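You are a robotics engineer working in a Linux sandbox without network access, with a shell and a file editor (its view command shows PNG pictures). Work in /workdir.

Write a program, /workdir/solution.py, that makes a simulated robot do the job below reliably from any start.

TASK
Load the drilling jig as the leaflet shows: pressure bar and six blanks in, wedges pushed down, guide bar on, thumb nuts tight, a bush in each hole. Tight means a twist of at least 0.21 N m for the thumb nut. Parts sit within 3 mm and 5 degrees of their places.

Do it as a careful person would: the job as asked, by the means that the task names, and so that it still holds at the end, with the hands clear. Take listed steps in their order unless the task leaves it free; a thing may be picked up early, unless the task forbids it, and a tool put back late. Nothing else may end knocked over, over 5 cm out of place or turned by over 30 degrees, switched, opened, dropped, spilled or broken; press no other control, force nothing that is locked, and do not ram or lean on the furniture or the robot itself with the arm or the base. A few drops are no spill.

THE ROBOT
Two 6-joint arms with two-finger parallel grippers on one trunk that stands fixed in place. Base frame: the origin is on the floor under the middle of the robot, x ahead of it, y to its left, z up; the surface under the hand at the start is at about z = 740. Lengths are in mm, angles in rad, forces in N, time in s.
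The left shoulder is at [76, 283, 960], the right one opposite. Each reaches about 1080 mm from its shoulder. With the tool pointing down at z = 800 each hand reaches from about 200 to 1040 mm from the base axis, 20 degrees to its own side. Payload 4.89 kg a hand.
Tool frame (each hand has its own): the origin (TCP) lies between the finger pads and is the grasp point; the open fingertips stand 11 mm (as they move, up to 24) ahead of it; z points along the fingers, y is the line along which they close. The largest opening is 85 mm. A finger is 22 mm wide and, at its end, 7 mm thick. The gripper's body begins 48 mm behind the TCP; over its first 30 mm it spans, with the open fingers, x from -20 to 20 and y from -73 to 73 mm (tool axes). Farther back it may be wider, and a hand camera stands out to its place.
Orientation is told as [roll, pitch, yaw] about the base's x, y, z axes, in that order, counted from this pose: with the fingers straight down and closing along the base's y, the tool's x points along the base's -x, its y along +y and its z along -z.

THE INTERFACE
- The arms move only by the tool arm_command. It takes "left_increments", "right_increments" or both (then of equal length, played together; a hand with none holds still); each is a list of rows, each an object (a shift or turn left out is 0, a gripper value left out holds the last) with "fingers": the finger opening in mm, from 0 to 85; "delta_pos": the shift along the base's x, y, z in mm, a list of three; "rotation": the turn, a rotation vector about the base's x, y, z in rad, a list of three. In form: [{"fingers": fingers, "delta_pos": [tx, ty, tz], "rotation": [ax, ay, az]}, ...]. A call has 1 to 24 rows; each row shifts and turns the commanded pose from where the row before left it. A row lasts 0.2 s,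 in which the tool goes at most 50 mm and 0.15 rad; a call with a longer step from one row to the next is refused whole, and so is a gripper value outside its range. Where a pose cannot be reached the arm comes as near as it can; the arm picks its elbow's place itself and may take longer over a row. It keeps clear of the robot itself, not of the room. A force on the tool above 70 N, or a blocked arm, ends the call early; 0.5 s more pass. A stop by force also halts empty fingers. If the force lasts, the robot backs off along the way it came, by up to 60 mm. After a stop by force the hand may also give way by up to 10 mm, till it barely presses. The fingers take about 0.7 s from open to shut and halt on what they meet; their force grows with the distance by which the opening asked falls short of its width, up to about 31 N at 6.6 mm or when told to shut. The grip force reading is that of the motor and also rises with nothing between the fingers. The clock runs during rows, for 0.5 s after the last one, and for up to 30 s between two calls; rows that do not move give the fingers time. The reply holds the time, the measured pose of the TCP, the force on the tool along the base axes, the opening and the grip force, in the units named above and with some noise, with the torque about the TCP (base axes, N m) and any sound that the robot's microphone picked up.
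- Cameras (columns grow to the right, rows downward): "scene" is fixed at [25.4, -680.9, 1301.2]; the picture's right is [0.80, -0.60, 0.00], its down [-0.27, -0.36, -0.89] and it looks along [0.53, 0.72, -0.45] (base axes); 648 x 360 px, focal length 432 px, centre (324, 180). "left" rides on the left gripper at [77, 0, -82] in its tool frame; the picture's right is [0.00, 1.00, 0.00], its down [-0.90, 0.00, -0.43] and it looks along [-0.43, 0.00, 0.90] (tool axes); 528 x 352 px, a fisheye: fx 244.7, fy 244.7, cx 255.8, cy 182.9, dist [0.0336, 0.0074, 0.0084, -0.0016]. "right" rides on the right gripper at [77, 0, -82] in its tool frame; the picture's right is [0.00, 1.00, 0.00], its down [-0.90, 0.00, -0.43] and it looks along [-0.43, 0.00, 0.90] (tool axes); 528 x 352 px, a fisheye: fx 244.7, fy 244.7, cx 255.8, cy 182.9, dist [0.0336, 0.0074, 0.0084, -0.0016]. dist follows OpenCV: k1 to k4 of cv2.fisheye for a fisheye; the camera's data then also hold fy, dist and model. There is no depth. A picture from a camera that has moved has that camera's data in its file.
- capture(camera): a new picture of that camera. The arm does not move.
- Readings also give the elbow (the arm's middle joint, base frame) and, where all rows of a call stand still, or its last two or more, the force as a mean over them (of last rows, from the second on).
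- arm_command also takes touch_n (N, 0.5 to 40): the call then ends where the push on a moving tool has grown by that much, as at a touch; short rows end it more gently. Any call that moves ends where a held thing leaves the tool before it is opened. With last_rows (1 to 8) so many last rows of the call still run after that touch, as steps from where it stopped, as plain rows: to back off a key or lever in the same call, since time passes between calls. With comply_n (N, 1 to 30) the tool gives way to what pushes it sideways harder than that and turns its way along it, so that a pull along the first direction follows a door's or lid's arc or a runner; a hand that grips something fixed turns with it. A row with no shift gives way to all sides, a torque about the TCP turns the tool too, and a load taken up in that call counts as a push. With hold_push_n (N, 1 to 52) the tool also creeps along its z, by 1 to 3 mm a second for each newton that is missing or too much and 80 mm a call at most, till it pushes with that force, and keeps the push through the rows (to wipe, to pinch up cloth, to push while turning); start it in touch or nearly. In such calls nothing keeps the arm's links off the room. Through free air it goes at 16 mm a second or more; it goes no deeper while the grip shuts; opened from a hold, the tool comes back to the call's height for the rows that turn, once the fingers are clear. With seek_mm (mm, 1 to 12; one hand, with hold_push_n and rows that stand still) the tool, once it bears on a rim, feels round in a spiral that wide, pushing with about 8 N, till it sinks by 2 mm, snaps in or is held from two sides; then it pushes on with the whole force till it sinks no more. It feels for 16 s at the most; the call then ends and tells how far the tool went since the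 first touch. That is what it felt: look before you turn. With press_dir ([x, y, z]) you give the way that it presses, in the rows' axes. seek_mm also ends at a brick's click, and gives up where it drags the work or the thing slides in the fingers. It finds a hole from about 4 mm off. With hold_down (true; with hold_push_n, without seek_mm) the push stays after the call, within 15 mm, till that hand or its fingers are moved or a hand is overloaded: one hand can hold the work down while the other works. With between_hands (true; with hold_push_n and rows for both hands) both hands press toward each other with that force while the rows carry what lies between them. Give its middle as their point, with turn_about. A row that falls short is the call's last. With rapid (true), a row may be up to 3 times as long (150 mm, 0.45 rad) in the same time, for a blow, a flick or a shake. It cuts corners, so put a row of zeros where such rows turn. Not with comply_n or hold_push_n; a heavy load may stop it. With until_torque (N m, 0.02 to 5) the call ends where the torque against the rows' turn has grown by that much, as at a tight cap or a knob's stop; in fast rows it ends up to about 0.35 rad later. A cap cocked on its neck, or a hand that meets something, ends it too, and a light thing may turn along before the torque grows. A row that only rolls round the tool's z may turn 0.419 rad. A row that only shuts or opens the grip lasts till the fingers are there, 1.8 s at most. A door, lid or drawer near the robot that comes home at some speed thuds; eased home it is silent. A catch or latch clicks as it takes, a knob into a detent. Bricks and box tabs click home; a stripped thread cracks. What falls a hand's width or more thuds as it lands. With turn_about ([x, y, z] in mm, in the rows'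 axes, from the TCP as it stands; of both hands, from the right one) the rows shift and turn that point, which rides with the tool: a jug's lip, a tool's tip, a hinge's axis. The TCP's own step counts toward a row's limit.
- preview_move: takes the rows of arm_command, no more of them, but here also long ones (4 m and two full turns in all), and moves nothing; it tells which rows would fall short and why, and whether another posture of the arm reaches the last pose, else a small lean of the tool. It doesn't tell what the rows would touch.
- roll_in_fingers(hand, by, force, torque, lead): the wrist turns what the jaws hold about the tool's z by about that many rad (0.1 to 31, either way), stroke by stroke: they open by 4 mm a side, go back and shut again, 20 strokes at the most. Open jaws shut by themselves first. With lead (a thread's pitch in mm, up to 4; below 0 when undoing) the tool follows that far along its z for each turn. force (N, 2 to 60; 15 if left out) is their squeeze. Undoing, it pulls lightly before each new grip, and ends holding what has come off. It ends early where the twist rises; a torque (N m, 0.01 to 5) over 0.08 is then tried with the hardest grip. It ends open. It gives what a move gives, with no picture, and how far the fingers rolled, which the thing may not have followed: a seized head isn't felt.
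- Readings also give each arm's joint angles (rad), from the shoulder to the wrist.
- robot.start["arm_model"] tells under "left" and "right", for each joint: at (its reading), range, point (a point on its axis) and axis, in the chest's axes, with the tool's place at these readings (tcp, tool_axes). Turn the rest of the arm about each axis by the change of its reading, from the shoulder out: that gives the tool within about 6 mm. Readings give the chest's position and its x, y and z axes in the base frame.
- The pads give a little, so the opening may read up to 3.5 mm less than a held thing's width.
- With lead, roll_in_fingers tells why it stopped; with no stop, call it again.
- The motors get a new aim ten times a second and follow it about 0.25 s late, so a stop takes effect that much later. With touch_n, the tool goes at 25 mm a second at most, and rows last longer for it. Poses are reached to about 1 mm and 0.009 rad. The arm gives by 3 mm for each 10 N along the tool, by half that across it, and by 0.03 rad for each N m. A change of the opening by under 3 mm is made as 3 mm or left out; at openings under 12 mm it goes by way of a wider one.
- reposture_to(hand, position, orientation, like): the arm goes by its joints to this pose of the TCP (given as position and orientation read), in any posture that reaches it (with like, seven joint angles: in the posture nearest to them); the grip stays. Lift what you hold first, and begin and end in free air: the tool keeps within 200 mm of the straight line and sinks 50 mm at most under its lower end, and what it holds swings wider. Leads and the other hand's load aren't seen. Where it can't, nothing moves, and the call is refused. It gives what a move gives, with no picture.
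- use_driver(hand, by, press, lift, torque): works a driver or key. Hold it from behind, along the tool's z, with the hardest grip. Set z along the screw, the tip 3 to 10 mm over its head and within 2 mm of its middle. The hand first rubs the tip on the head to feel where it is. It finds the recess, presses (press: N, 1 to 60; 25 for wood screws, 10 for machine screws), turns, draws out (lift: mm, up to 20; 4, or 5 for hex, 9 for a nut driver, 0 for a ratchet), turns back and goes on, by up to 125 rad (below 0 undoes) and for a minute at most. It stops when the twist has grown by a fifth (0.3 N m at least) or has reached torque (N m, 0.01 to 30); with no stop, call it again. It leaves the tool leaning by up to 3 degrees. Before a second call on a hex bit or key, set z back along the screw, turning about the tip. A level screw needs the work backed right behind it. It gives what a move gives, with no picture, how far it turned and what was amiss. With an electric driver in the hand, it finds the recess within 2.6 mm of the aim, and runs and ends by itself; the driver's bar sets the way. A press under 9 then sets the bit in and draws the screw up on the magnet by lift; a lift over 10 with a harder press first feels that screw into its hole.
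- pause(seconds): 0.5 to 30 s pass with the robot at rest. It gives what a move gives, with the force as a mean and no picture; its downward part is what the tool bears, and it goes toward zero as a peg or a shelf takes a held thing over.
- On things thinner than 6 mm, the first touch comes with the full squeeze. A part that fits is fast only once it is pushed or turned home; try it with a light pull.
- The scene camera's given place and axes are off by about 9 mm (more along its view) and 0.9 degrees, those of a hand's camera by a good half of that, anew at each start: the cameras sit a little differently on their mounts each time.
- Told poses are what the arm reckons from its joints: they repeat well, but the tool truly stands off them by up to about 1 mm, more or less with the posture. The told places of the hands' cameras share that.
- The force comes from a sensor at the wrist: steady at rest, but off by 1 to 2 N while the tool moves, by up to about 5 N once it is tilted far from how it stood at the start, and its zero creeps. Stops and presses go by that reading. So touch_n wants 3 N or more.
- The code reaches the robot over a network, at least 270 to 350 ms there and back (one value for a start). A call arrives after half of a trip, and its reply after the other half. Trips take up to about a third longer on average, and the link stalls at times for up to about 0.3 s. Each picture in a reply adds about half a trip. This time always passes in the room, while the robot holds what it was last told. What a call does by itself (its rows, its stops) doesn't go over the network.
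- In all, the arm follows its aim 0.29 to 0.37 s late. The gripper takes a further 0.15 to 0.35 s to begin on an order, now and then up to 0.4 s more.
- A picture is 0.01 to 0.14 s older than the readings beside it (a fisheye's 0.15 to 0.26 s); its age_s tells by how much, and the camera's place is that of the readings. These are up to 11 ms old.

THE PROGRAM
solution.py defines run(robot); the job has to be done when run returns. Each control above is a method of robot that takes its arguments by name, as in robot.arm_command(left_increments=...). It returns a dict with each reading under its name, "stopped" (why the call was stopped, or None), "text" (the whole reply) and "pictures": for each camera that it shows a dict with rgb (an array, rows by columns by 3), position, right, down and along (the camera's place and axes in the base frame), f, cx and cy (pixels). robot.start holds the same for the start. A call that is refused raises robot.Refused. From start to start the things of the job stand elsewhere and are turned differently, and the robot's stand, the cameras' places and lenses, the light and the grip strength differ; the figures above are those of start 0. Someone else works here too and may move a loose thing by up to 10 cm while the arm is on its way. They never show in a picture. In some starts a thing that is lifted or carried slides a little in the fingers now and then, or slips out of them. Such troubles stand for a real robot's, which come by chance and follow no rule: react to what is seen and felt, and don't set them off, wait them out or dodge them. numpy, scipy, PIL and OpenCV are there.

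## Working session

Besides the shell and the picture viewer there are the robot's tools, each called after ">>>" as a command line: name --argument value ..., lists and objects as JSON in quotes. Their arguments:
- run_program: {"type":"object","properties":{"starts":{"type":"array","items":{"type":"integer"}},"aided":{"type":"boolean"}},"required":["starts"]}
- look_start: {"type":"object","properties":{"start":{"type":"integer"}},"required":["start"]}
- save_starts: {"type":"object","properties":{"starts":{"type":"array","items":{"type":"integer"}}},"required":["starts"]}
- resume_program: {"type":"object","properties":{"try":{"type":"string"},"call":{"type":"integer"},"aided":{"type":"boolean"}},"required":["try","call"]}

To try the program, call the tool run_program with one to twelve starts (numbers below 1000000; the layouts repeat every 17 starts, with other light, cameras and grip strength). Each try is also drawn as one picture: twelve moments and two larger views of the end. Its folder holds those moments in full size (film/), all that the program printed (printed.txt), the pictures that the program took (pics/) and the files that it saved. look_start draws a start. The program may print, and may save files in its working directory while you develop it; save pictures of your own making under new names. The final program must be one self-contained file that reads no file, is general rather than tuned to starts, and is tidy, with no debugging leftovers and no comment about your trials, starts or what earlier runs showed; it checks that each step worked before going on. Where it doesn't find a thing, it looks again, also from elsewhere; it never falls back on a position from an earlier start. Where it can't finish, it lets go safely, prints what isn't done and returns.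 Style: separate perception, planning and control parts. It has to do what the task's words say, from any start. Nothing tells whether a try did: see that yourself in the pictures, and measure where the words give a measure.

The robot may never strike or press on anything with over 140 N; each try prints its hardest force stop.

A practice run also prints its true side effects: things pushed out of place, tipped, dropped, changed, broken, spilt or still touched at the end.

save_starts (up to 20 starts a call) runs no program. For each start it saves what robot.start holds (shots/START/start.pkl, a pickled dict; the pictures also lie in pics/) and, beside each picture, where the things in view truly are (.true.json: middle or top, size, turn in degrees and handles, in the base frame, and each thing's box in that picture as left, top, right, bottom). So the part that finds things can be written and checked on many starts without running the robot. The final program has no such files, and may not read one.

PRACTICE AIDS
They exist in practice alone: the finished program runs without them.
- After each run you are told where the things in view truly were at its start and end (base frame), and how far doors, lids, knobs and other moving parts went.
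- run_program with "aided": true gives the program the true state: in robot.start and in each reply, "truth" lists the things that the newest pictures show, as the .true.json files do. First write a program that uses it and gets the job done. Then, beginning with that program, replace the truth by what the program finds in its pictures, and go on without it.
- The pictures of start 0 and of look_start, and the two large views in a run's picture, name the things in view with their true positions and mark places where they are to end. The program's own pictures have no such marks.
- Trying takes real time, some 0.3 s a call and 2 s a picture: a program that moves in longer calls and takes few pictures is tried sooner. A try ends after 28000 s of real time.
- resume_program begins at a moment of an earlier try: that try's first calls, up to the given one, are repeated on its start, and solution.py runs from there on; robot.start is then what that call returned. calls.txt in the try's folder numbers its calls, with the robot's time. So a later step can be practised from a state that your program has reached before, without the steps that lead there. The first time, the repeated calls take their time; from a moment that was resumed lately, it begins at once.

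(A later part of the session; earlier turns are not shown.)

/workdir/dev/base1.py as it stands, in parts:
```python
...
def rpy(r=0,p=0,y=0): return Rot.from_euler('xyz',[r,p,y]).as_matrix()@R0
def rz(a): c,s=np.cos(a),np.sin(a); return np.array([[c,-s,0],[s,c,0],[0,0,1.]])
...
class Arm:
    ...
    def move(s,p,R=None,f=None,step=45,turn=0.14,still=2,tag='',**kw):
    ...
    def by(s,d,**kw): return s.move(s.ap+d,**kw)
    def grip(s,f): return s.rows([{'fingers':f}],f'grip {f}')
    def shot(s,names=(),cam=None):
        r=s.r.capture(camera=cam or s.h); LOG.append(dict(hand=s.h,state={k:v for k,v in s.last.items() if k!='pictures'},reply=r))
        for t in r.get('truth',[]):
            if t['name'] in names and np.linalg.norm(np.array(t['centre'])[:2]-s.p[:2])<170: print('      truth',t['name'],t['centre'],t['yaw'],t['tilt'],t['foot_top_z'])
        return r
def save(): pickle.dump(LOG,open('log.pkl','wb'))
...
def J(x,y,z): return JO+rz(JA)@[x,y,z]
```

>>> run_program --starts '[0]' --aided true

```text
start 0: the program ran to its end; ended at 224 s after 121 calls; force stops 0; side effects: none; picture: runs/005_start0/film.png
truly, at the start (base frame, mm): pressure bar middle [468.0, 87.0, 765.0], turned 129.0 degrees; guide bar middle [622.0, -196.0, 748.0], turned -4.0 degrees; slat blank middle [474.0, 284.0, 806.0], turned -88.0 degrees; slat blank middle [522.0, 286.0, 806.0], turned -88.0 degrees; slat blank middle [570.0, 288.0, 806.0], turned -88.0 degrees; slat blank middle [618.0, 290.0, 806.0], turned -88.0 degrees; slat blank middle [572.0, 232.0, 806.0], turned -88.0 degrees; slat blank middle [620.0, 234.0, 806.0], turned -88.0 degrees; clamping wedge middle [476.0, 228.0, 786.0], turned -88.0 degrees; clamping wedge middle [524.0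, 230.0, 786.0], turned -88.0 degrees; drill bush middle [439.0, -156.0, 753.0], turned 138.0 degrees; drill bush middle [489.0, -317.0, 753.0], turned -161.0 degrees; drill bush middle [448.0, -48.0, 753.0], turned -61.0 degrees; drill bush middle [471.0, -99.0, 753.0], turned -25.0 degrees; drill bush middle [722.0, 66.0, 753.0], turned -86.0 degrees; drill bush middle [762.0, -309.0, 753.0], turned -112.0 degrees
truly, at the end (base frame, mm): pressure bar middle [618.0, 20.0, 785.0], turned 90.0 degrees; guide bar middle [622.0, -196.0, 748.0], turned -4.0 degrees; slat blank middle [638.0, -65.0, 820.0], turned -90.0 degrees; slat blank middle [638.0, -31.0, 820.0], turned -90.0 degrees; slat blank middle [638.0, 3.0, 820.0], turned -90.0 degrees; slat blank middle [638.0, 37.0, 820.0], turned -90.0 degrees; slat blank middle [638.0, 105.0, 820.0], turned -90.0 degrees; slat blank middle [638.0, 71.0, 820.0], turned -90.0 degrees; clamping wedge middle [603.0, -31.0, 806.0], turned -90.0 degrees; clamping wedge middle [603.0, 71.0, 806.0], turned -90.0 degrees; drill bush middle [439.0, -156.0, 753.0], turned 138.0 degrees; drill bush middle [489.0, -317.0, 753.0], turned -161.0 degrees; drill bush middle [448.0, -48.0, 753.0], turned -61.0 degrees; drill bush middle [471.0, -99.0, 753.0], turned -25.0 degrees; drill bush middle [762.0, -309.0, 753.0], turned -112.0 degrees; thumb nut middle [857.0, -242.0, 750.0], turned -161.0 degrees
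[603.0, -31.0, 806.0] -90.0 0 [766.0, 846.0]
196s left grip 33 p [601.9 -31.  857.8] err [-0.   0.7 -0.4] o [0.0, -0.005, 0.0] F [-0.2, -0.6, 0.4] T [0.09, -0.03, 0.0] w 32.8 0.1  []
198s left  p [602.3 -31.2 938. ] err [ 0.4  0.5 -0.2] o [0.0, -0.005, 0.0] F [-0.4, -0.3, -0.3] T [0.06, -0.07, 0.0] w 32.8 0.0  []
      truth pressure bar [618.0, 20.0, 785.0] 90.0 0 [760.0, 810.0]
      truth clamping wedge [603.0, -31.0, 806.0] -90.0 1 [766.0, 846.0]
201s left  p [524.4 230.9 959.7] err [ 0.09  1.14 -0.3 ] o [-0.002, -0.002, 0.04] F [0.7, -1.2, -0.3] T [0.17, 0.09, -0.01] w 40.0 0.1  []
204s left  p [524.3 230.6 834.2] err [-0.01  0.84  0.2 ] o [-0.002, -0.002, 0.04] F [-0.3, -0.8, -0.4] T [0.12, -0.05, 0.0] w 40.0 0.0  []
206s left grip 0 p [524.4 230.7 834.2] err [0.09 0.94 0.2 ] o [0.0, -0.002, 0.04] F [-0.7, -0.4, -0.1] T [0.08, -0.11, -0.01] w 24.9 31.2  []
207s left  p [524.  230.8 863.9] err [-0.31  1.04 -0.1 ] o [0.0, 0.0, 0.04] F [-0.4, -0.3, -0.5] T [0.05, -0.06, 0.0] w 24.9 30.8  []
209s left  p [ 524.4  230.8 1014. ] err [ 0.09  1.04 -0.  ] o [0.0, -0.002, 0.04] F [0.2, -0.2, -0.3] T [0.04, 0.02, -0.02] w 24.9 30.6  []
      truth clamping wedge [525.0, 231.0, 966.0] -88.0 1 [926.0, 1006.0]
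212s left  p [ 602.    71.1 1009.5] err [ 0.1  0.8 -0.5] o [-0.005, -0.002, 0.002] F [0.3, 0.2, 0.1] T [-0.03, 0.04, 0.0] w 24.9 30.5  []
214s left  p [602.1  70.8 903.9] err [ 0.2  0.5 -0.1] o [-0.003, -0.002, 0.002] F [-0.2, -0.3, 0.3] T [0.04, -0.02, 0.0] w 24.9 30.7  []
219s left down p [602.8  71.1 854. ] err [0.9 0.8 0. ] o [-0.003, -0.001, -0.002] F [0.5, -0.9, 1.3] T [0.12, -0.05, -0.08] w 24.9 30.7 stopped in row 14 (left hand): the force on the tool changed by as much as was asked; the commanded pose now lies on the row's line, as far along as the tool got []
      truth pressure bar [618.0, 20.0, 785.0] 90.0 0 [760.0, 810.0]
      truth clamping wedge [603.0, -31.0, 806.0] -90.0 1 [766.0, 846.0]
      truth clamping wedge [603.0, 71.0, 806.0] -90.0 1 [766.0, 847.0]
221s left grip 33 p [602.2  71.8 854.2] err [0.3 1.5 0.2] o [-0.003, -0.001, -0.002] F [-0.2, -0.3, 0.4] T [0.03, -0.03, 0.01] w 32.8 0.0  []
223s left  p [601.9  71.4 934.2] err [-0.   1.1  0.2] o [-0.003, -0.001, -0.002] F [0.3, -0.6, -0.7] T [0.08, 0.04, -0.02] w 32.8 0.0  []
      truth pressure bar [618.0, 20.0, 785.0] 90.0 0 [760.0, 810.0]
      truth clamping wedge [603.0, -31.0, 806.0] -90.0 1 [766.0, 846.0]
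      truth clamping wedge [603.0, 71.0, 806.0] -90.0 1 [766.0, 847.0]
```

```bash
cd /workdir; cat runs/005_start0/printed.txt | grep 'down\|grip\|truth\|stopped' | cut -c1-230 | sed 's/the force on the tool changed.*//' | grep -v 'slat blank \[\(47\|52\|57\|618\|620\)'; tail -3 runs/005_start0/calls.txt
```

```text
      truth pressure bar [468.0, 87.0, 765.0] 129.0 0 [740.0, 790.0]
8s right grip 0 p [468.3  86.7 798.3] err [ 0.6  0.3 -0.1] o [0.001, 0.0, -0.886] F [-0.9, -0.9, 1.4] T [0.19, -0.18, 0.01] w 18.0 30.6  []
      truth pressure bar [468.0, 87.0, 915.0] 129.0 1 [890.0, 940.0]
      truth pressure bar [616.0, 20.0, 841.0] 90.0 1 [816.0, 867.0]
19s right down p [616.7  19.7 818.3] err [1.  0.4 0. ] o [0.002, 0.004, -1.571] F [-0.8, -1.1, 2.3] T [0.14, -0.07, 0.01] w 18.0 30.8 stopped in row 13 (right hand): 
      truth pressure bar [617.0, 20.0, 785.0] 90.0 0 [760.0, 810.0]
21s right grip 26 p [616.3  19.3 818.3] err [ 0.6 -0.   0. ] o [0.002, 0.004, -1.571] F [-0.3, 0.0, 1.5] T [0.0, -0.03, -0.01] w 26.4 0.0  []
      truth pressure bar [616.0, 20.0, 785.0] 90.0 0 [760.0, 810.0]
35s left grip 0 p [474.5 284.9 873.5] err [0.15 0.88 0.1 ] o [0.0, 0.004, 0.033] F [-0.3, -0.2, 0.5] T [0.04, -0.04, -0.01] w 15.2 31.4  []
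49s left down p [637.7 -65.8 887.3] err [ 0.3 -0.1  0. ] o [0.002, -0.002, 0.003] F [-0.1, -0.3, 1.4] T [0.04, -0.03, -0.01] w 14.7 30.9 stopped in row 15 (left hand): 
50s left grip 19.5 p [637.7 -65.8 887.3] err [ 0.3 -0.1  0. ] o [0.002, -0.002, 0.003] F [-0.3, -0.2, 0.0] T [0.03, -0.03, -0.01] w 20.0 0.1  []
      truth pressure bar [616.0, 20.0, 785.0] 90.0 0 [760.0, 810.0]
      truth slat blank [638.0, -65.0, 820.0] -90.0 0 [760.0, 880.0]
60s left grip 0 p [522.  285.4 873.9] err [-0.32 -0.33  0.5 ] o [0.0, 0.0, 0.033] F [-0.6, -0.4, 0.2] T [0.09, -0.1, 0.0] w 14.7 30.9  []
74s left down p [637.3 -32.  890.2] err [-0.1 -0.3  0. ] o [-0.002, 0.0, -0.002] F [-0.8, 0.5, 0.8] T [0.01, -0.1, 0.02] w 14.7 30.3 stopped in row 15 (left hand): 
76s left grip 19.5 p [637.2 -32.  890.2] err [-0.2 -0.3  0. ] o [-0.002, 0.0, -0.002] F [-0.7, 0.0, 0.2] T [0.01, -0.11, 0.0] w 20.0 0.1  []
      truth pressure bar [616.0, 20.0, 785.0] 90.0 0 [760.0, 810.0]
      truth slat blank [638.0, -65.0, 820.0] -90.0 0 [760.0, 880.0]
      truth slat blank [638.0, -31.0, 820.0] -90.0 0 [760.0, 880.0]
85s left grip 0 p [570.1 287.  873.6] err [-0.19 -0.44  0.2 ] o [0.0, -0.002, 0.037] F [-0.9, 0.2, 0.6] T [-0.03, -0.13, -0.01] w 14.7 30.8  []
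98s left down p [638.    2.  887.5] err [ 0.6 -0.3  0. ] o [-0.004, 0.0, 0.002] F [-0.4, 0.0, 1.8] T [0.05, -0.08, 0.0] w 14.7 31.1 stopped in row 15 (left hand): 
100s left grip 19.5 p [638.1   2.  887.5] err [ 0.7 -0.3  0. ] o [-0.004, 0.0, 0.002] F [-0.5, -0.7, 0.6] T [0.1, -0.08, 0.0] w 20.0 0.0  []
      truth pressure bar [616.0, 20.0, 785.0] 90.0 0 [760.0, 810.0]
      truth slat blank [638.0, -65.0, 820.0] -90.0 0 [760.0, 880.0]
      truth slat blank [638.0, -31.0, 820.0] -90.0 0 [760.0, 880.0]
      truth slat blank [638.0, 3.0, 820.0] -90.0 0 [760.0, 880.0]
109s left grip 0 p [618.3 288.7 873.9] err [ 0.04 -0.45  0.5 ] o [-0.005, 0.0, 0.036] F [-0.6, 0.0, 0.6] T [-0.02, -0.08, 0.0] w 14.7 30.1  []
122s left down p [637.7  35.8 888. ] err [ 0.3 -0.5  0. ] o [0.0, -0.005, 0.003] F [-0.3, -0.2, 0.9] T [0.03, -0.06, 0.0] w 14.7 31.0 stopped in row 15 (left hand): 
124s left grip 19.5 p [637.6  35.8 888. ] err [ 0.2 -0.5  0. ] o [0.0, -0.005, 0.003] F [-0.5, -0.5, 0.5] T [0.06, -0.08, 0.01] w 20.0 0.0  []
      truth pressure bar [616.0, 20.0, 785.0] 90.0 0 [760.0, 810.0]
      truth slat blank [638.0, -65.0, 820.0] -90.0 0 [760.0, 880.0]
      truth slat blank [638.0, -31.0, 820.0] -90.0 0 [760.0, 880.0]
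      truth slat blank [638.0, 3.0, 820.0] -90.0 0 [760.0, 880.0]
      truth slat blank [638.0, 37.0, 820.0] -90.0 0 [760.0, 880.0]
133s left grip 0 p [620.7 233.6 872.8] err [ 0.45  0.42 -0.6 ] o [-0.002, -0.002, 0.038] F [0.0, -0.2, 0.3] T [0.04, 0.0, 0.01] w 14.7 30.6  []
146s left down p [638.4  70.6 886.8] err [1.  0.3 0. ] o [0.0, 0.0, 0.0] F [0.0, -1.0, 1.1] T [0.16, 0.0, 0.0] w 14.7 30.8 stopped in row 15 (left hand): 
147s left grip 19.5 p [638.4  70.5 886.8] err [1.  0.2 0. ] o [0.0, 0.0, 0.0] F [0.1, -0.7, 0.6] T [0.09, 0.01, 0.0] w 20.0 0.0  []
      truth pressure bar [616.0, 20.0, 785.0] 90.0 0 [760.0, 810.0]
      truth slat blank [638.0, -65.0, 820.0] -90.0 0 [760.0, 880.0]
      truth slat blank [638.0, -31.0, 820.0] -90.0 0 [760.0, 880.0]
      truth slat blank [638.0, 3.0, 820.0] -90.0 0 [760.0, 880.0]
      truth slat blank [638.0, 37.0, 820.0] -90.0 0 [760.0, 880.0]
      truth slat blank [638.0, 71.0, 820.0] -90.0 0 [760.0, 880.0]
156s left grip 0 p [572.3 232.5 873.4] err [0.02 1.03 0.  ] o [0.0, 0.003, 0.037] F [0.0, -0.4, 0.7] T [0.09, 0.0, -0.01] w 14.7 31.1  []
168s left down p [637.6 104.9 890.6] err [0.2 0.6 0. ] o [0.0, 0.0, 0.0] F [-0.2, -0.7, 1.6] T [0.07, -0.01, 0.01] w 14.7 30.5 stopped in row 15 (left hand): 
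170s left grip 19.5 p [637.6 104.9 890.6] err [0.2 0.6 0. ] o [0.0, 0.0, 0.0] F [-0.2, -1.0, 0.2] T [0.14, -0.06, 0.0] w 20.0 0.1  []
      truth pressure bar [616.0, 20.0, 785.0] 90.0 0 [760.0, 810.0]
      truth slat blank [638.0, -31.0, 820.0] -90.0 0 [760.0, 880.0]
      truth slat blank [638.0, 3.0, 820.0] -90.0 0 [760.0, 880.0]
      truth slat blank [638.0, 37.0, 820.0] -90.0 0 [760.0, 880.0]
      truth slat blank [638.0, 105.0, 820.0] -90.0 0 [760.0, 880.0]
      truth slat blank [638.0, 71.0, 820.0] -90.0 0 [760.0, 880.0]
180s left grip 0 p [477.1 228.8 834.5] err [0.76 0.75 0.5 ] o [-0.002, 0.002, 0.038] F [-0.2, -0.8, 0.2] T [0.13, -0.01, 0.02] w 24.9 30.7  []
      truth clamping wedge [476.0, 229.0, 966.0] -88.0 0 [926.0, 1006.0]
      truth clamping wedge [524.0, 230.0, 786.0] -88.0 0 [746.0, 826.0]
193s left down p [603.  -31.3 858.2] err [1.1 0.4 0. ] o [0.0, -0.005, 0.0] F [0.3, -0.7, 1.5] T [0.14, -0.11, -0.11] w 24.9 30.6 stopped in row 14 (left hand): 
      truth pressure bar [618.0, 20.0, 785.0] 90.0 0 [760.0, 810.0]
      truth clamping wedge [603.0, -31.0, 806.0] -90.0 0 [766.0, 846.0]
196s left grip 33 p [601.9 -31.  857.8] err [-0.   0.7 -0.4] o [0.0, -0.005, 0.0] F [-0.2, -0.6, 0.4] T [0.09, -0.03, 0.0] w 32.8 0.1  []
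      truth pressure bar [618.0, 20.0, 785.0] 90.0 0 [760.0, 810.0]
      truth clamping wedge [603.0, -31.0, 806.0] -90.0 1 [766.0, 846.0]
206s left grip 0 p [524.4 230.7 834.2] err [0.09 0.94 0.2 ] o [0.0, -0.002, 0.04] F [-0.7, -0.4, -0.1] T [0.08, -0.11, -0.01] w 24.9 31.2  []
      truth clamping wedge [525.0, 231.0, 966.0] -88.0 1 [926.0, 1006.0]
219s left down p [602.8  71.1 854. ] err [0.9 0.8 0. ] o [-0.003, -0.001, -0.002] F [0.5, -0.9, 1.3] T [0.12, -0.05, -0.08] w 24.9 30.7 stopped in row 14 (left hand): 
      truth pressure bar [618.0, 20.0, 785.0] 90.0 0 [760.0, 810.0]
      truth clamping wedge [603.0, -31.0, 806.0] -90.0 1 [766.0, 846.0]
      truth clamping wedge [603.0, 71.0, 806.0] -90.0 1 [766.0, 847.0]
221s left grip 33 p [602.2  71.8 854.2] err [0.3 1.5 0.2] o [-0.003, -0.001, -0.002] F [-0.2, -0.3, 0.4] T [0.03, -0.03, 0.01] w 32.8 0.0  []
      truth pressure bar [618.0, 20.0, 785.0] 90.0 0 [760.0, 810.0]
      truth clamping wedge [603.0, -31.0, 806.0] -90.0 1 [766.0, 846.0]
      truth clamping wedge [603.0, 71.0, 806.0] -90.0 1 [766.0, 847.0]
119 220.7 s arm_command
120 222.9 s arm_command
121 223.2 s capture
```

```bash
cd /workdir/dev; cat > ex4.py <<'E'
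def run(robot):
    r=robot.arm_command(left_increments=[{'delta_pos':[0,0,0]}]); robot.start=r
    R=Arm(robot,'right');L=Arm(robot,'left')
    for u in (-51,51):
        L.move(J(u,-37,170),rpy(),f=0)
        L.move(J(u,-37,125),step=5,touch_n=5,still=0,tag='down')
        for k in range(5): L.by([0,0,-2.5],tag='push')
        L.by([0,0,40]); L.shot(['clamping wedge','pressure bar','slat blank'])
    L.by([0,0,100]);L.move([500,350,1050],f=85)
    a=np.radians(-3.91)
    c=np.array([621.8,-195.8,0]); off=-30
    g=c+rz(a)@[off,0,0]
    R.move(g+[0,0,1000],rpy(0,0,a),f=44); R.move(g+[0,0,742.5+23.7],step=25); R.shot(['guide bar']); R.grip(0)
    R.by([0,0,30],step=10); R.shot(['guide bar']); R.by([0,0,200],step=25); R.shot(['guide bar'])
    R.move(J(off,0,260),rpy(0,0,JA)); R.move(J(off,0,175+26.2),step=20); R.shot(['guide bar']); L.shot(); R.shot(cam='scene')
    R.move(J(off,0,136+26.2),step=3,touch_n=6,still=0,tag='down'); R.shot(['guide bar']);R.shot(cam='scene')
    save()
E
cat base1.py ex4.py > ../solution.py
```

```text
(no output)
```

>>> resume_program --try "005_start0" --call 121 --aided true

```text
start 0: the program ran to its end; ended at 284 s after 37 calls; force stops 0; side effects: dj bar is still touched; picture: runs/006_start0/film.png
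truly, at the start (base frame, mm): pressure bar middle [468.0, 87.0, 765.0], turned 129.0 degrees; guide bar middle [622.0, -196.0, 748.0], turned -4.0 degrees; slat blank middle [474.0, 284.0, 806.0], turned -88.0 degrees; slat blank middle [522.0, 286.0, 806.0], turned -88.0 degrees; slat blank middle [570.0, 288.0, 806.0], turned -88.0 degrees; slat blank middle [618.0, 290.0, 806.0], turned -88.0 degrees; slat blank middle [572.0, 232.0, 806.0], turned -88.0 degrees; slat blank middle [620.0, 234.0, 806.0], turned -88.0 degrees; clamping wedge middle [476.0, 228.0, 786.0], turned -88.0 degrees; clamping wedge middle [524.0, 230.0, 786.0], turned -88.0 degrees; drill bush middle [439.0, -156.0, 753.0], turned 138.0 degrees; drill bush middle [489.0, -317.0, 753.0], turned -161.0 degrees; drill bush middle [448.0, -48.0, 753.0], turned -61.0 degrees; drill bush middle [471.0, -99.0, 753.0], turned -25.0 degrees; drill bush middle [722.0, 66.0, 753.0], turned -86.0 degrees; drill bush middle [762.0, -309.0, 753.0], turned -112.0 degrees
truly, at the end (base frame, mm): pressure bar middle [617.0, 20.0, 785.0], turned 90.0 degrees; guide bar middle [638.0, 19.0, 889.0], turned -90.0 degrees; slat blank middle [638.0, -65.0, 820.0], turned -90.0 degrees; slat blank middle [638.0, -31.0, 820.0], turned -90.0 degrees; slat blank middle [638.0, 3.0, 820.0], turned -90.0 degrees; slat blank middle [638.0, 37.0, 820.0], turned -90.0 degrees; slat blank middle [638.0, 105.0, 820.0], turned -90.0 degrees; slat blank middle [638.0, 71.0, 820.0], turned -90.0 degrees; clamping wedge middle [603.0, -31.0, 806.0], turned -90.0 degrees; clamping wedge middle [603.0, 71.0, 806.0], turned -90.0 degrees; drill bush middle [439.0, -156.0, 753.0], turned 138.0 degrees; drill bush middle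 [489.0, -317.0, 753.0], turned -161.0 degrees; drill bush middle [448.0, -48.0, 753.0], turned -61.0 degrees; drill bush middle [471.0, -99.0, 753.0], turned -25.0 degrees; drill bush middle [722.0, 66.0, 753.0], turned -86.0 degrees; drill bush middle [762.0, -309.0, 753.0], turned -112.0 degrees
.0, 20.0, 785.0] 90.0 1 [760.0, 810.0]
      truth slat blank [638.0, -65.0, 820.0] -90.0 0 [760.0, 880.0]
      truth slat blank [638.0, -31.0, 820.0] -90.0 0 [760.0, 880.0]
      truth slat blank [638.0, 3.0, 820.0] -90.0 0 [760.0, 880.0]
      truth slat blank [638.0, 37.0, 820.0] -90.0 0 [760.0, 880.0]
      truth slat blank [638.0, 105.0, 820.0] -90.0 0 [760.0, 880.0]
      truth slat blank [638.0, 71.0, 820.0] -90.0 0 [760.0, 880.0]
      truth clamping wedge [603.0, -31.0, 806.0] -90.0 2 [765.0, 846.0]
      truth clamping wedge [603.0, 71.0, 806.0] -90.0 2 [766.0, 846.0]
256s left  p [601.5 -32.  997.5] err [ 0.3 -0.3 -0.3] o [0.002, 0.005, -0.002] F [-0.1, -0.9, -0.5] T [0.13, -0.03, -0.01] w 0.0 25.3  []
259s left  p [ 500.4  348.9 1049.5] err [ 0.4 -1.1 -0.5] o [0.007, 0.002, -0.002] F [-0.1, -1.0, 0.0] T [0.15, -0.02, -0.01] w 85.1 0.0  []
261s right  p [ 591.7 -193.5 1000.4] err [-0.17  0.25  0.4 ] o [0.003, 0.002, -0.07] F [-1.2, -0.9, 1.2] T [0.13, -0.2, 0.0] w 44.4 0.1  []
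265s right  p [ 591.6 -193.8  766.1] err [-0.27 -0.05 -0.1 ] o [0.003, 0.002, -0.07] F [-0.5, 0.3, 1.4] T [-0.05, -0.08, 0.01] w 44.4 0.1  []
      truth guide bar [622.0, -196.0, 748.0] -4.0 0 [740.0, 756.0]
267s right grip 0 p [ 591.6 -193.8  766.1] err [-0.27 -0.05 -0.1 ] o [0.003, 0.002, -0.07] F [-0.6, 0.2, 1.7] T [-0.08, 0.01, 0.05] w 29.9 30.9  []
269s right  p [ 591.4 -193.8  796. ] err [-0.47 -0.05 -0.2 ] o [-0.002, 0.002, -0.07] F [-0.5, -0.7, -2.4] T [0.11, 0.03, -0.01] w 29.9 30.8  []
      truth guide bar [622.0, -196.0, 778.0] -4.0 0 [770.0, 786.0]
272s right  p [ 591.5 -193.7  995.8] err [-0.37  0.05 -0.4 ] o [-0.002, 0.002, -0.07] F [-0.7, -0.3, -3.0] T [0.04, -0.01, -0.01] w 29.9 31.0  []
      truth guide bar [622.0, -196.0, 978.0] -4.0 0 [969.0, 986.0]
276s right  p [637.7  49.6 999. ] err [-0.5  0.3 -1. ] o [0.002, 0.005, -1.567] F [-0.9, -0.6, -2.5] T [0.18, -0.14, 0.0] w 29.9 30.7  []
278s right  p [637.8  49.6 940.7] err [-0.4  0.3 -0.5] o [0.002, 0.005, -1.567] F [-0.7, -0.1, -2.7] T [0.13, -0.09, 0.02] w 29.9 30.8  []
      truth guide bar [638.0, 19.0, 922.0] -90.0 0 [914.0, 931.0]
283s right down p [637.9  49.7 906.6] err [-0.3  0.4  0. ] o [0.002, 0.002, -1.569] F [-0.9, -0.3, -1.1] T [0.11, -0.13, 0.01] w 29.9 30.7 stopped in row 13 (right hand): the force on the tool changed by as much as was asked; the commanded pose now lies on the row's line, as far along as the tool got []
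      truth guide bar [638.0, 19.0, 889.0] -90.0 0 [880.0, 897.0]
```

```bash
cd /workdir; ls runs; cat runs/006*/printed.txt | cut -c1-230 | sed 's/the force on the tool changed.*//' ; tail -3 runs/006*/calls.txt
```

```text
002_start2
003_start0
004_start0
005_start0
006_start0
226s left  p [601.1  70.  909.7] err [-0.1 -0.3 -0.3] o [0.002, 0.005, -0.002] F [-0.3, -0.4, 0.3] T [0.07, -0.05, 0.0] w 0.0 25.6  []
229s left down p [601.8  69.2 870.2] err [ 0.6 -1.1  0. ] o [0.002, 0.005, -0.002] F [0.0, -0.8, 2.0] T [0.08, 0.01, 0.01] w 0.0 25.3 stopped in row 9 (left hand): 
231s left push p [601.8  69.2 870.1] err [ 0.6 -1.1  2.4] o [0.002, 0.004, -0.002] F [-0.7, -0.5, 4.9] T [0.09, -0.05, 0.0] w 0.0 21.4  []
232s left push p [601.6  69.2 870. ] err [ 0.4 -1.1  4.8] o [0.0, 0.0, -0.002] F [-0.5, -1.4, 11.3] T [0.11, -0.08, -0.05] w 0.0 20.7  []
234s left push p [601.9  69.  869.8] err [ 0.7 -1.3  7.1] o [0.0, 0.002, -0.002] F [-2.6, 0.3, 15.3] T [0.14, 0.09, 0.01] w 0.0 20.7  []
235s left push p [601.6  69.2 869.4] err [ 0.4 -1.1  9.2] o [0.0, 0.0, -0.002] F [-2.5, -0.5, 19.7] T [0.15, -0.01, -0.04] w 0.0 20.3  []
237s left push p [601.7  69.4 869.2] err [ 0.5 -0.9 11.5] o [-0.002, 0.0, -0.002] F [-4.5, -0.9, 26.4] T [0.04, 0.08, 0.02] w 0.0 21.3  []
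238s left  p [601.4  69.7 897.7] err [ 0.2 -0.6  0. ] o [0.002, 0.005, -0.001] F [-0.5, -0.9, -0.6] T [0.12, -0.08, 0.0] w 0.0 25.0  []
      truth pressure bar [617.0, 20.0, 785.0] 90.0 1 [760.0, 810.0]
      truth slat blank [638.0, -65.0, 820.0] -90.0 0 [760.0, 880.0]
      truth slat blank [638.0, -31.0, 820.0] -90.0 0 [760.0, 880.0]
      truth slat blank [638.0, 3.0, 820.0] -90.0 0 [760.0, 880.0]
      truth slat blank [638.0, 37.0, 820.0] -90.0 0 [760.0, 880.0]
      truth slat blank [638.0, 105.0, 820.0] -90.0 0 [760.0, 880.0]
      truth slat blank [638.0, 71.0, 820.0] -90.0 0 [760.0, 880.0]
      truth clamping wedge [603.0, -31.0, 806.0] -90.0 2 [766.0, 846.0]
      truth clamping wedge [603.0, 71.0, 806.0] -90.0 2 [765.0, 846.0]
241s left  p [601.6 -32.4 909.7] err [ 0.4 -0.7 -0.3] o [0.002, 0.005, -0.001] F [-0.3, -0.6, -0.1] T [0.09, -0.04, -0.01] w 0.0 25.1  []
244s left down p [601.5 -32.2 870.3] err [ 0.3 -0.5  0. ] o [0.002, 0.005, -0.001] F [-0.6, -0.6, 1.3] T [0.07, -0.1, 0.02] w 0.0 24.4 stopped in row 10 (left hand): 
246s left push p [601.8 -32.3 870.1] err [ 0.6 -0.6  2.3] o [0.002, 0.002, -0.002] F [-1.2, -0.5, 6.4] T [0.16, -0.18, 0.04] w 0.0 20.9  []
247s left push p [602.1 -32.1 869.9] err [ 0.9 -0.4  4.6] o [0.0, 0.0, -0.002] F [-1.6, 0.4, 10.4] T [0.14, -0.09, 0.06] w 0.0 21.1  []
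249s left push p [602.  -32.2 869.8] err [ 0.8 -0.5  7. ] o [0.0, 0.0, -0.002] F [-2.1, -0.5, 14.8] T [0.14, -0.13, -0.03] w 0.0 20.7  []
250s left push p [602.2 -32.3 869.6] err [ 1.  -0.6  9.3] o [0.0, 0.002, -0.002] F [-4.0, 1.4, 19.2] T [0.19, -0.01, -0.02] w 0.0 21.4  []
252s left push p [602.1 -32.4 869.4] err [ 0.9 -0.7 11.6] o [-0.002, -0.002, -0.002] F [-4.3, 1.0, 24.5] T [0.16, -0.07, 0.0] w 0.0 20.8  []
254s left  p [601.2 -32.  897.8] err [ 0.  -0.3  0. ] o [0.002, 0.005, -0.002] F [-0.2, -0.6, -0.5] T [0.1, -0.03, -0.01] w 0.0 24.8  []
      truth pressure bar [617.0, 20.0, 785.0] 90.0 1 [760.0, 810.0]
      truth slat blank [638.0, -65.0, 820.0] -90.0 0 [760.0, 880.0]
      truth slat blank [638.0, -31.0, 820.0] -90.0 0 [760.0, 880.0]
      truth slat blank [638.0, 3.0, 820.0] -90.0 0 [760.0, 880.0]
      truth slat blank [638.0, 37.0, 820.0] -90.0 0 [760.0, 880.0]
      truth slat blank [638.0, 105.0, 820.0] -90.0 0 [760.0, 880.0]
      truth slat blank [638.0, 71.0, 820.0] -90.0 0 [760.0, 880.0]
      truth clamping wedge [603.0, -31.0, 806.0] -90.0 2 [765.0, 846.0]
      truth clamping wedge [603.0, 71.0, 806.0] -90.0 2 [766.0, 846.0]
256s left  p [601.5 -32.  997.5] err [ 0.3 -0.3 -0.3] o [0.002, 0.005, -0.002] F [-0.1, -0.9, -0.5] T [0.13, -0.03, -0.01] w 0.0 25.3  []
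259s left  p [ 500.4  348.9 1049.5] err [ 0.4 -1.1 -0.5] o [0.007, 0.002, -0.002] F [-0.1, -1.0, 0.0] T [0.15, -0.02, -0.01] w 85.1 0.0  []
261s right  p [ 591.7 -193.5 1000.4] err [-0.17  0.25  0.4 ] o [0.003, 0.002, -0.07] F [-1.2, -0.9, 1.2] T [0.13, -0.2, 0.0] w 44.4 0.1  []
265s right  p [ 591.6 -193.8  766.1] err [-0.27 -0.05 -0.1 ] o [0.003, 0.002, -0.07] F [-0.5, 0.3, 1.4] T [-0.05, -0.08, 0.01] w 44.4 0.1  []
      truth guide bar [622.0, -196.0, 748.0] -4.0 0 [740.0, 756.0]
267s right grip 0 p [ 591.6 -193.8  766.1] err [-0.27 -0.05 -0.1 ] o [0.003, 0.002, -0.07] F [-0.6, 0.2, 1.7] T [-0.08, 0.01, 0.05] w 29.9 30.9  []
269s right  p [ 591.4 -193.8  796. ] err [-0.47 -0.05 -0.2 ] o [-0.002, 0.002, -0.07] F [-0.5, -0.7, -2.4] T [0.11, 0.03, -0.01] w 29.9 30.8  []
      truth guide bar [622.0, -196.0, 778.0] -4.0 0 [770.0, 786.0]
272s right  p [ 591.5 -193.7  995.8] err [-0.37  0.05 -0.4 ] o [-0.002, 0.002, -0.07] F [-0.7, -0.3, -3.0] T [0.04, -0.01, -0.01] w 29.9 31.0  []
      truth guide bar [622.0, -196.0, 978.0] -4.0 0 [969.0, 986.0]
276s right  p [637.7  49.6 999. ] err [-0.5  0.3 -1. ] o [0.002, 0.005, -1.567] F [-0.9, -0.6, -2.5] T [0.18, -0.14, 0.0] w 29.9 30.7  []
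278s right  p [637.8  49.6 940.7] err [-0.4  0.3 -0.5] o [0.002, 0.005, -1.567] F [-0.7, -0.1, -2.7] T [0.13, -0.09, 0.02] w 29.9 30.8  []
      truth guide bar [638.0, 19.0, 922.0] -90.0 0 [914.0, 931.0]
283s right down p [637.9  49.7 906.6] err [-0.3  0.4  0. ] o [0.002, 0.002, -1.569] F [-0.9, -0.3, -1.1] T [0.11, -0.13, 0.01] w 29.9 30.7 stopped in row 13 (right hand): 
      truth guide bar [638.0, 19.0, 889.0] -90.0 0 [880.0, 897.0]
156 283.4 s arm_command
157 283.7 s capture
158 284.1 s capture
```

```bash
cd /workdir; ls . dev runs; cat dev/base1.py; cat dev/ex4.py
```

```text
.:
dev
pics
runs
shots
solution.py
start0
v

dev:
base0.py
base1.py
ex1.py
ex2.py
ex3.py
ex4.py
jigm.py
meas.py
mont.py
p0.pkl
p1.pkl
p2.pkl
p3.pkl
t1.py
t2.py
t3.py
t4.py
t5.py
t6.py

runs:
002_start2
003_start0
004_start0
005_start0
006_start0
import numpy as np, pickle, time, cv2
from scipy.spatial.transform import Rotation as Rot
np.set_printoptions(precision=2,suppress=True,linewidth=200)
R0=np.diag([-1.,1.,-1.])
def rpy(r=0,p=0,y=0): return Rot.from_euler('xyz',[r,p,y]).as_matrix()@R0
def rz(a): c,s=np.cos(a),np.sin(a); return np.array([[c,-s,0],[s,c,0],[0,0,1.]])
def tip(w): y=37-(42.7-w/2); return 11+np.sqrt(57.49**2-y*y)-44
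LOG=[]
class Arm:
    def __init__(s,robot,h):
        s.r=robot;s.h=h;s.n=0
        s.take(robot.start if h+'_position' in robot.start else robot.pause(seconds=.5)); s.sync()
    def take(s,r):
        h=s.h;s.last=r;s.p=np.array(r[h+'_position'],float);s.R=rpy(*r[h+'_orientation']);s.F=np.array(r[h+'_ft_force']);s.w=r[h+'_grip_width'];return r
    def sync(s): s.ap=s.p.copy();s.aR=s.R.copy()
    def show(s,t=''):
        r=s.last;h=s.h
        print(f'{r["time"]:.0f}s',h,t,'p',s.p,'err',s.p-s.ap,'o',r[h+'_orientation'],'F',r[h+'_ft_force'],'T',r[h+'_torque'],'w',s.w,r[h+'_gripper_force'],r['stopped'] or '',[l for l in r['text'].split('\n') if not l.startswith(('left','right','time','chest','stopped'))])
    def rows(s,rows,tag='',**kw):
        r=s.take(s.r.arm_command(**{s.h+'_increments':rows},**kw))
        for w in rows:
            s.ap=s.ap+w.get('delta_pos',[0,0,0]); s.aR=Rot.from_rotvec(w.get('rotation',[0,0,0])).as_matrix()@s.aR
        if r['stopped'] or 'hold_push_n' in kw:
            if 'touch_n' in kw: s.ap[2]=s.p[2]
            else: s.sync()
        s.show(tag); return r
    def move(s,p,R=None,f=None,step=45,turn=0.14,still=2,tag='',**kw):
        R=s.aR if R is None else R
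        d=np.array(p,float)-s.ap; w=Rot.from_matrix(R@s.aR.T).as_rotvec()
        n=max(1,int(np.ceil(max(np.linalg.norm(d)/step,np.linalg.norm(w)/turn))))
        rows=[{'delta_pos':(d/n).tolist(),'rotation':(w/n).tolist()} for _ in range(n)]+[{'delta_pos':[0,0,0]} for _ in range(still)]
        if f is not None: rows[0]['fingers']=f
        for i in range(0,len(rows),24):
            r=s.rows(rows[i:i+24],tag,**kw)
            if r['stopped']: break
        return r
    def by(s,d,**kw): return s.move(s.ap+d,**kw)
    def grip(s,f): return s.rows([{'fingers':f}],f'grip {f}')
    def shot(s,names=(),cam=None):
        r=s.r.capture(camera=cam or s.h); LOG.append(dict(hand=s.h,state={k:v for k,v in s.last.items() if k!='pictures'},reply=r))
        for t in r.get('truth',[]):
            if t['name'] in names and np.linalg.norm(np.array(t['centre'])[:2]-s.p[:2])<170: print('      truth',t['name'],t['centre'],t['yaw'],t['tilt'],t['foot_top_z'])
        return r
def save(): pickle.dump(LOG,open('log.pkl','wb'))
JO=np.array([638.2,19.3,740]);JA=-np.pi/2
def J(x,y,z): return JO+rz(JA)@[x,y,z]
def run(robot):
    r=robot.arm_command(left_increments=[{'delta_pos':[0,0,0]}]); robot.start=r
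    R=Arm(robot,'right');L=Arm(robot,'left')
    for u in (-51,51):
        L.move(J(u,-37,170),rpy(),f=0)
        L.move(J(u,-37,125),step=5,touch_n=5,still=0,tag='down')
        for k in range(5): L.by([0,0,-2.5],tag='push')
        L.by([0,0,40]); L.shot(['clamping wedge','pressure bar','slat blank'])
    L.by([0,0,100]);L.move([500,350,1050],f=85)
    a=np.radians(-3.91)
    c=np.array([621.8,-195.8,0]); off=-30
    g=c+rz(a)@[off,0,0]
    R.move(g+[0,0,1000],rpy(0,0,a),f=44); R.move(g+[0,0,742.5+23.7],step=25); R.shot(['guide bar']); R.grip(0)
    R.by([0,0,30],step=10); R.shot(['guide bar']); R.by([0,0,200],step=25); R.shot(['guide bar'])
    R.move(J(off,0,260),rpy(0,0,JA)); R.move(J(off,0,175+26.2),step=20); R.shot(['guide bar']); L.shot(); R.shot(cam='scene')
    R.move(J(off,0,136+26.2),step=3,touch_n=6,still=0,tag='down'); R.shot(['guide bar']);R.shot(cam='scene')
    save()
```

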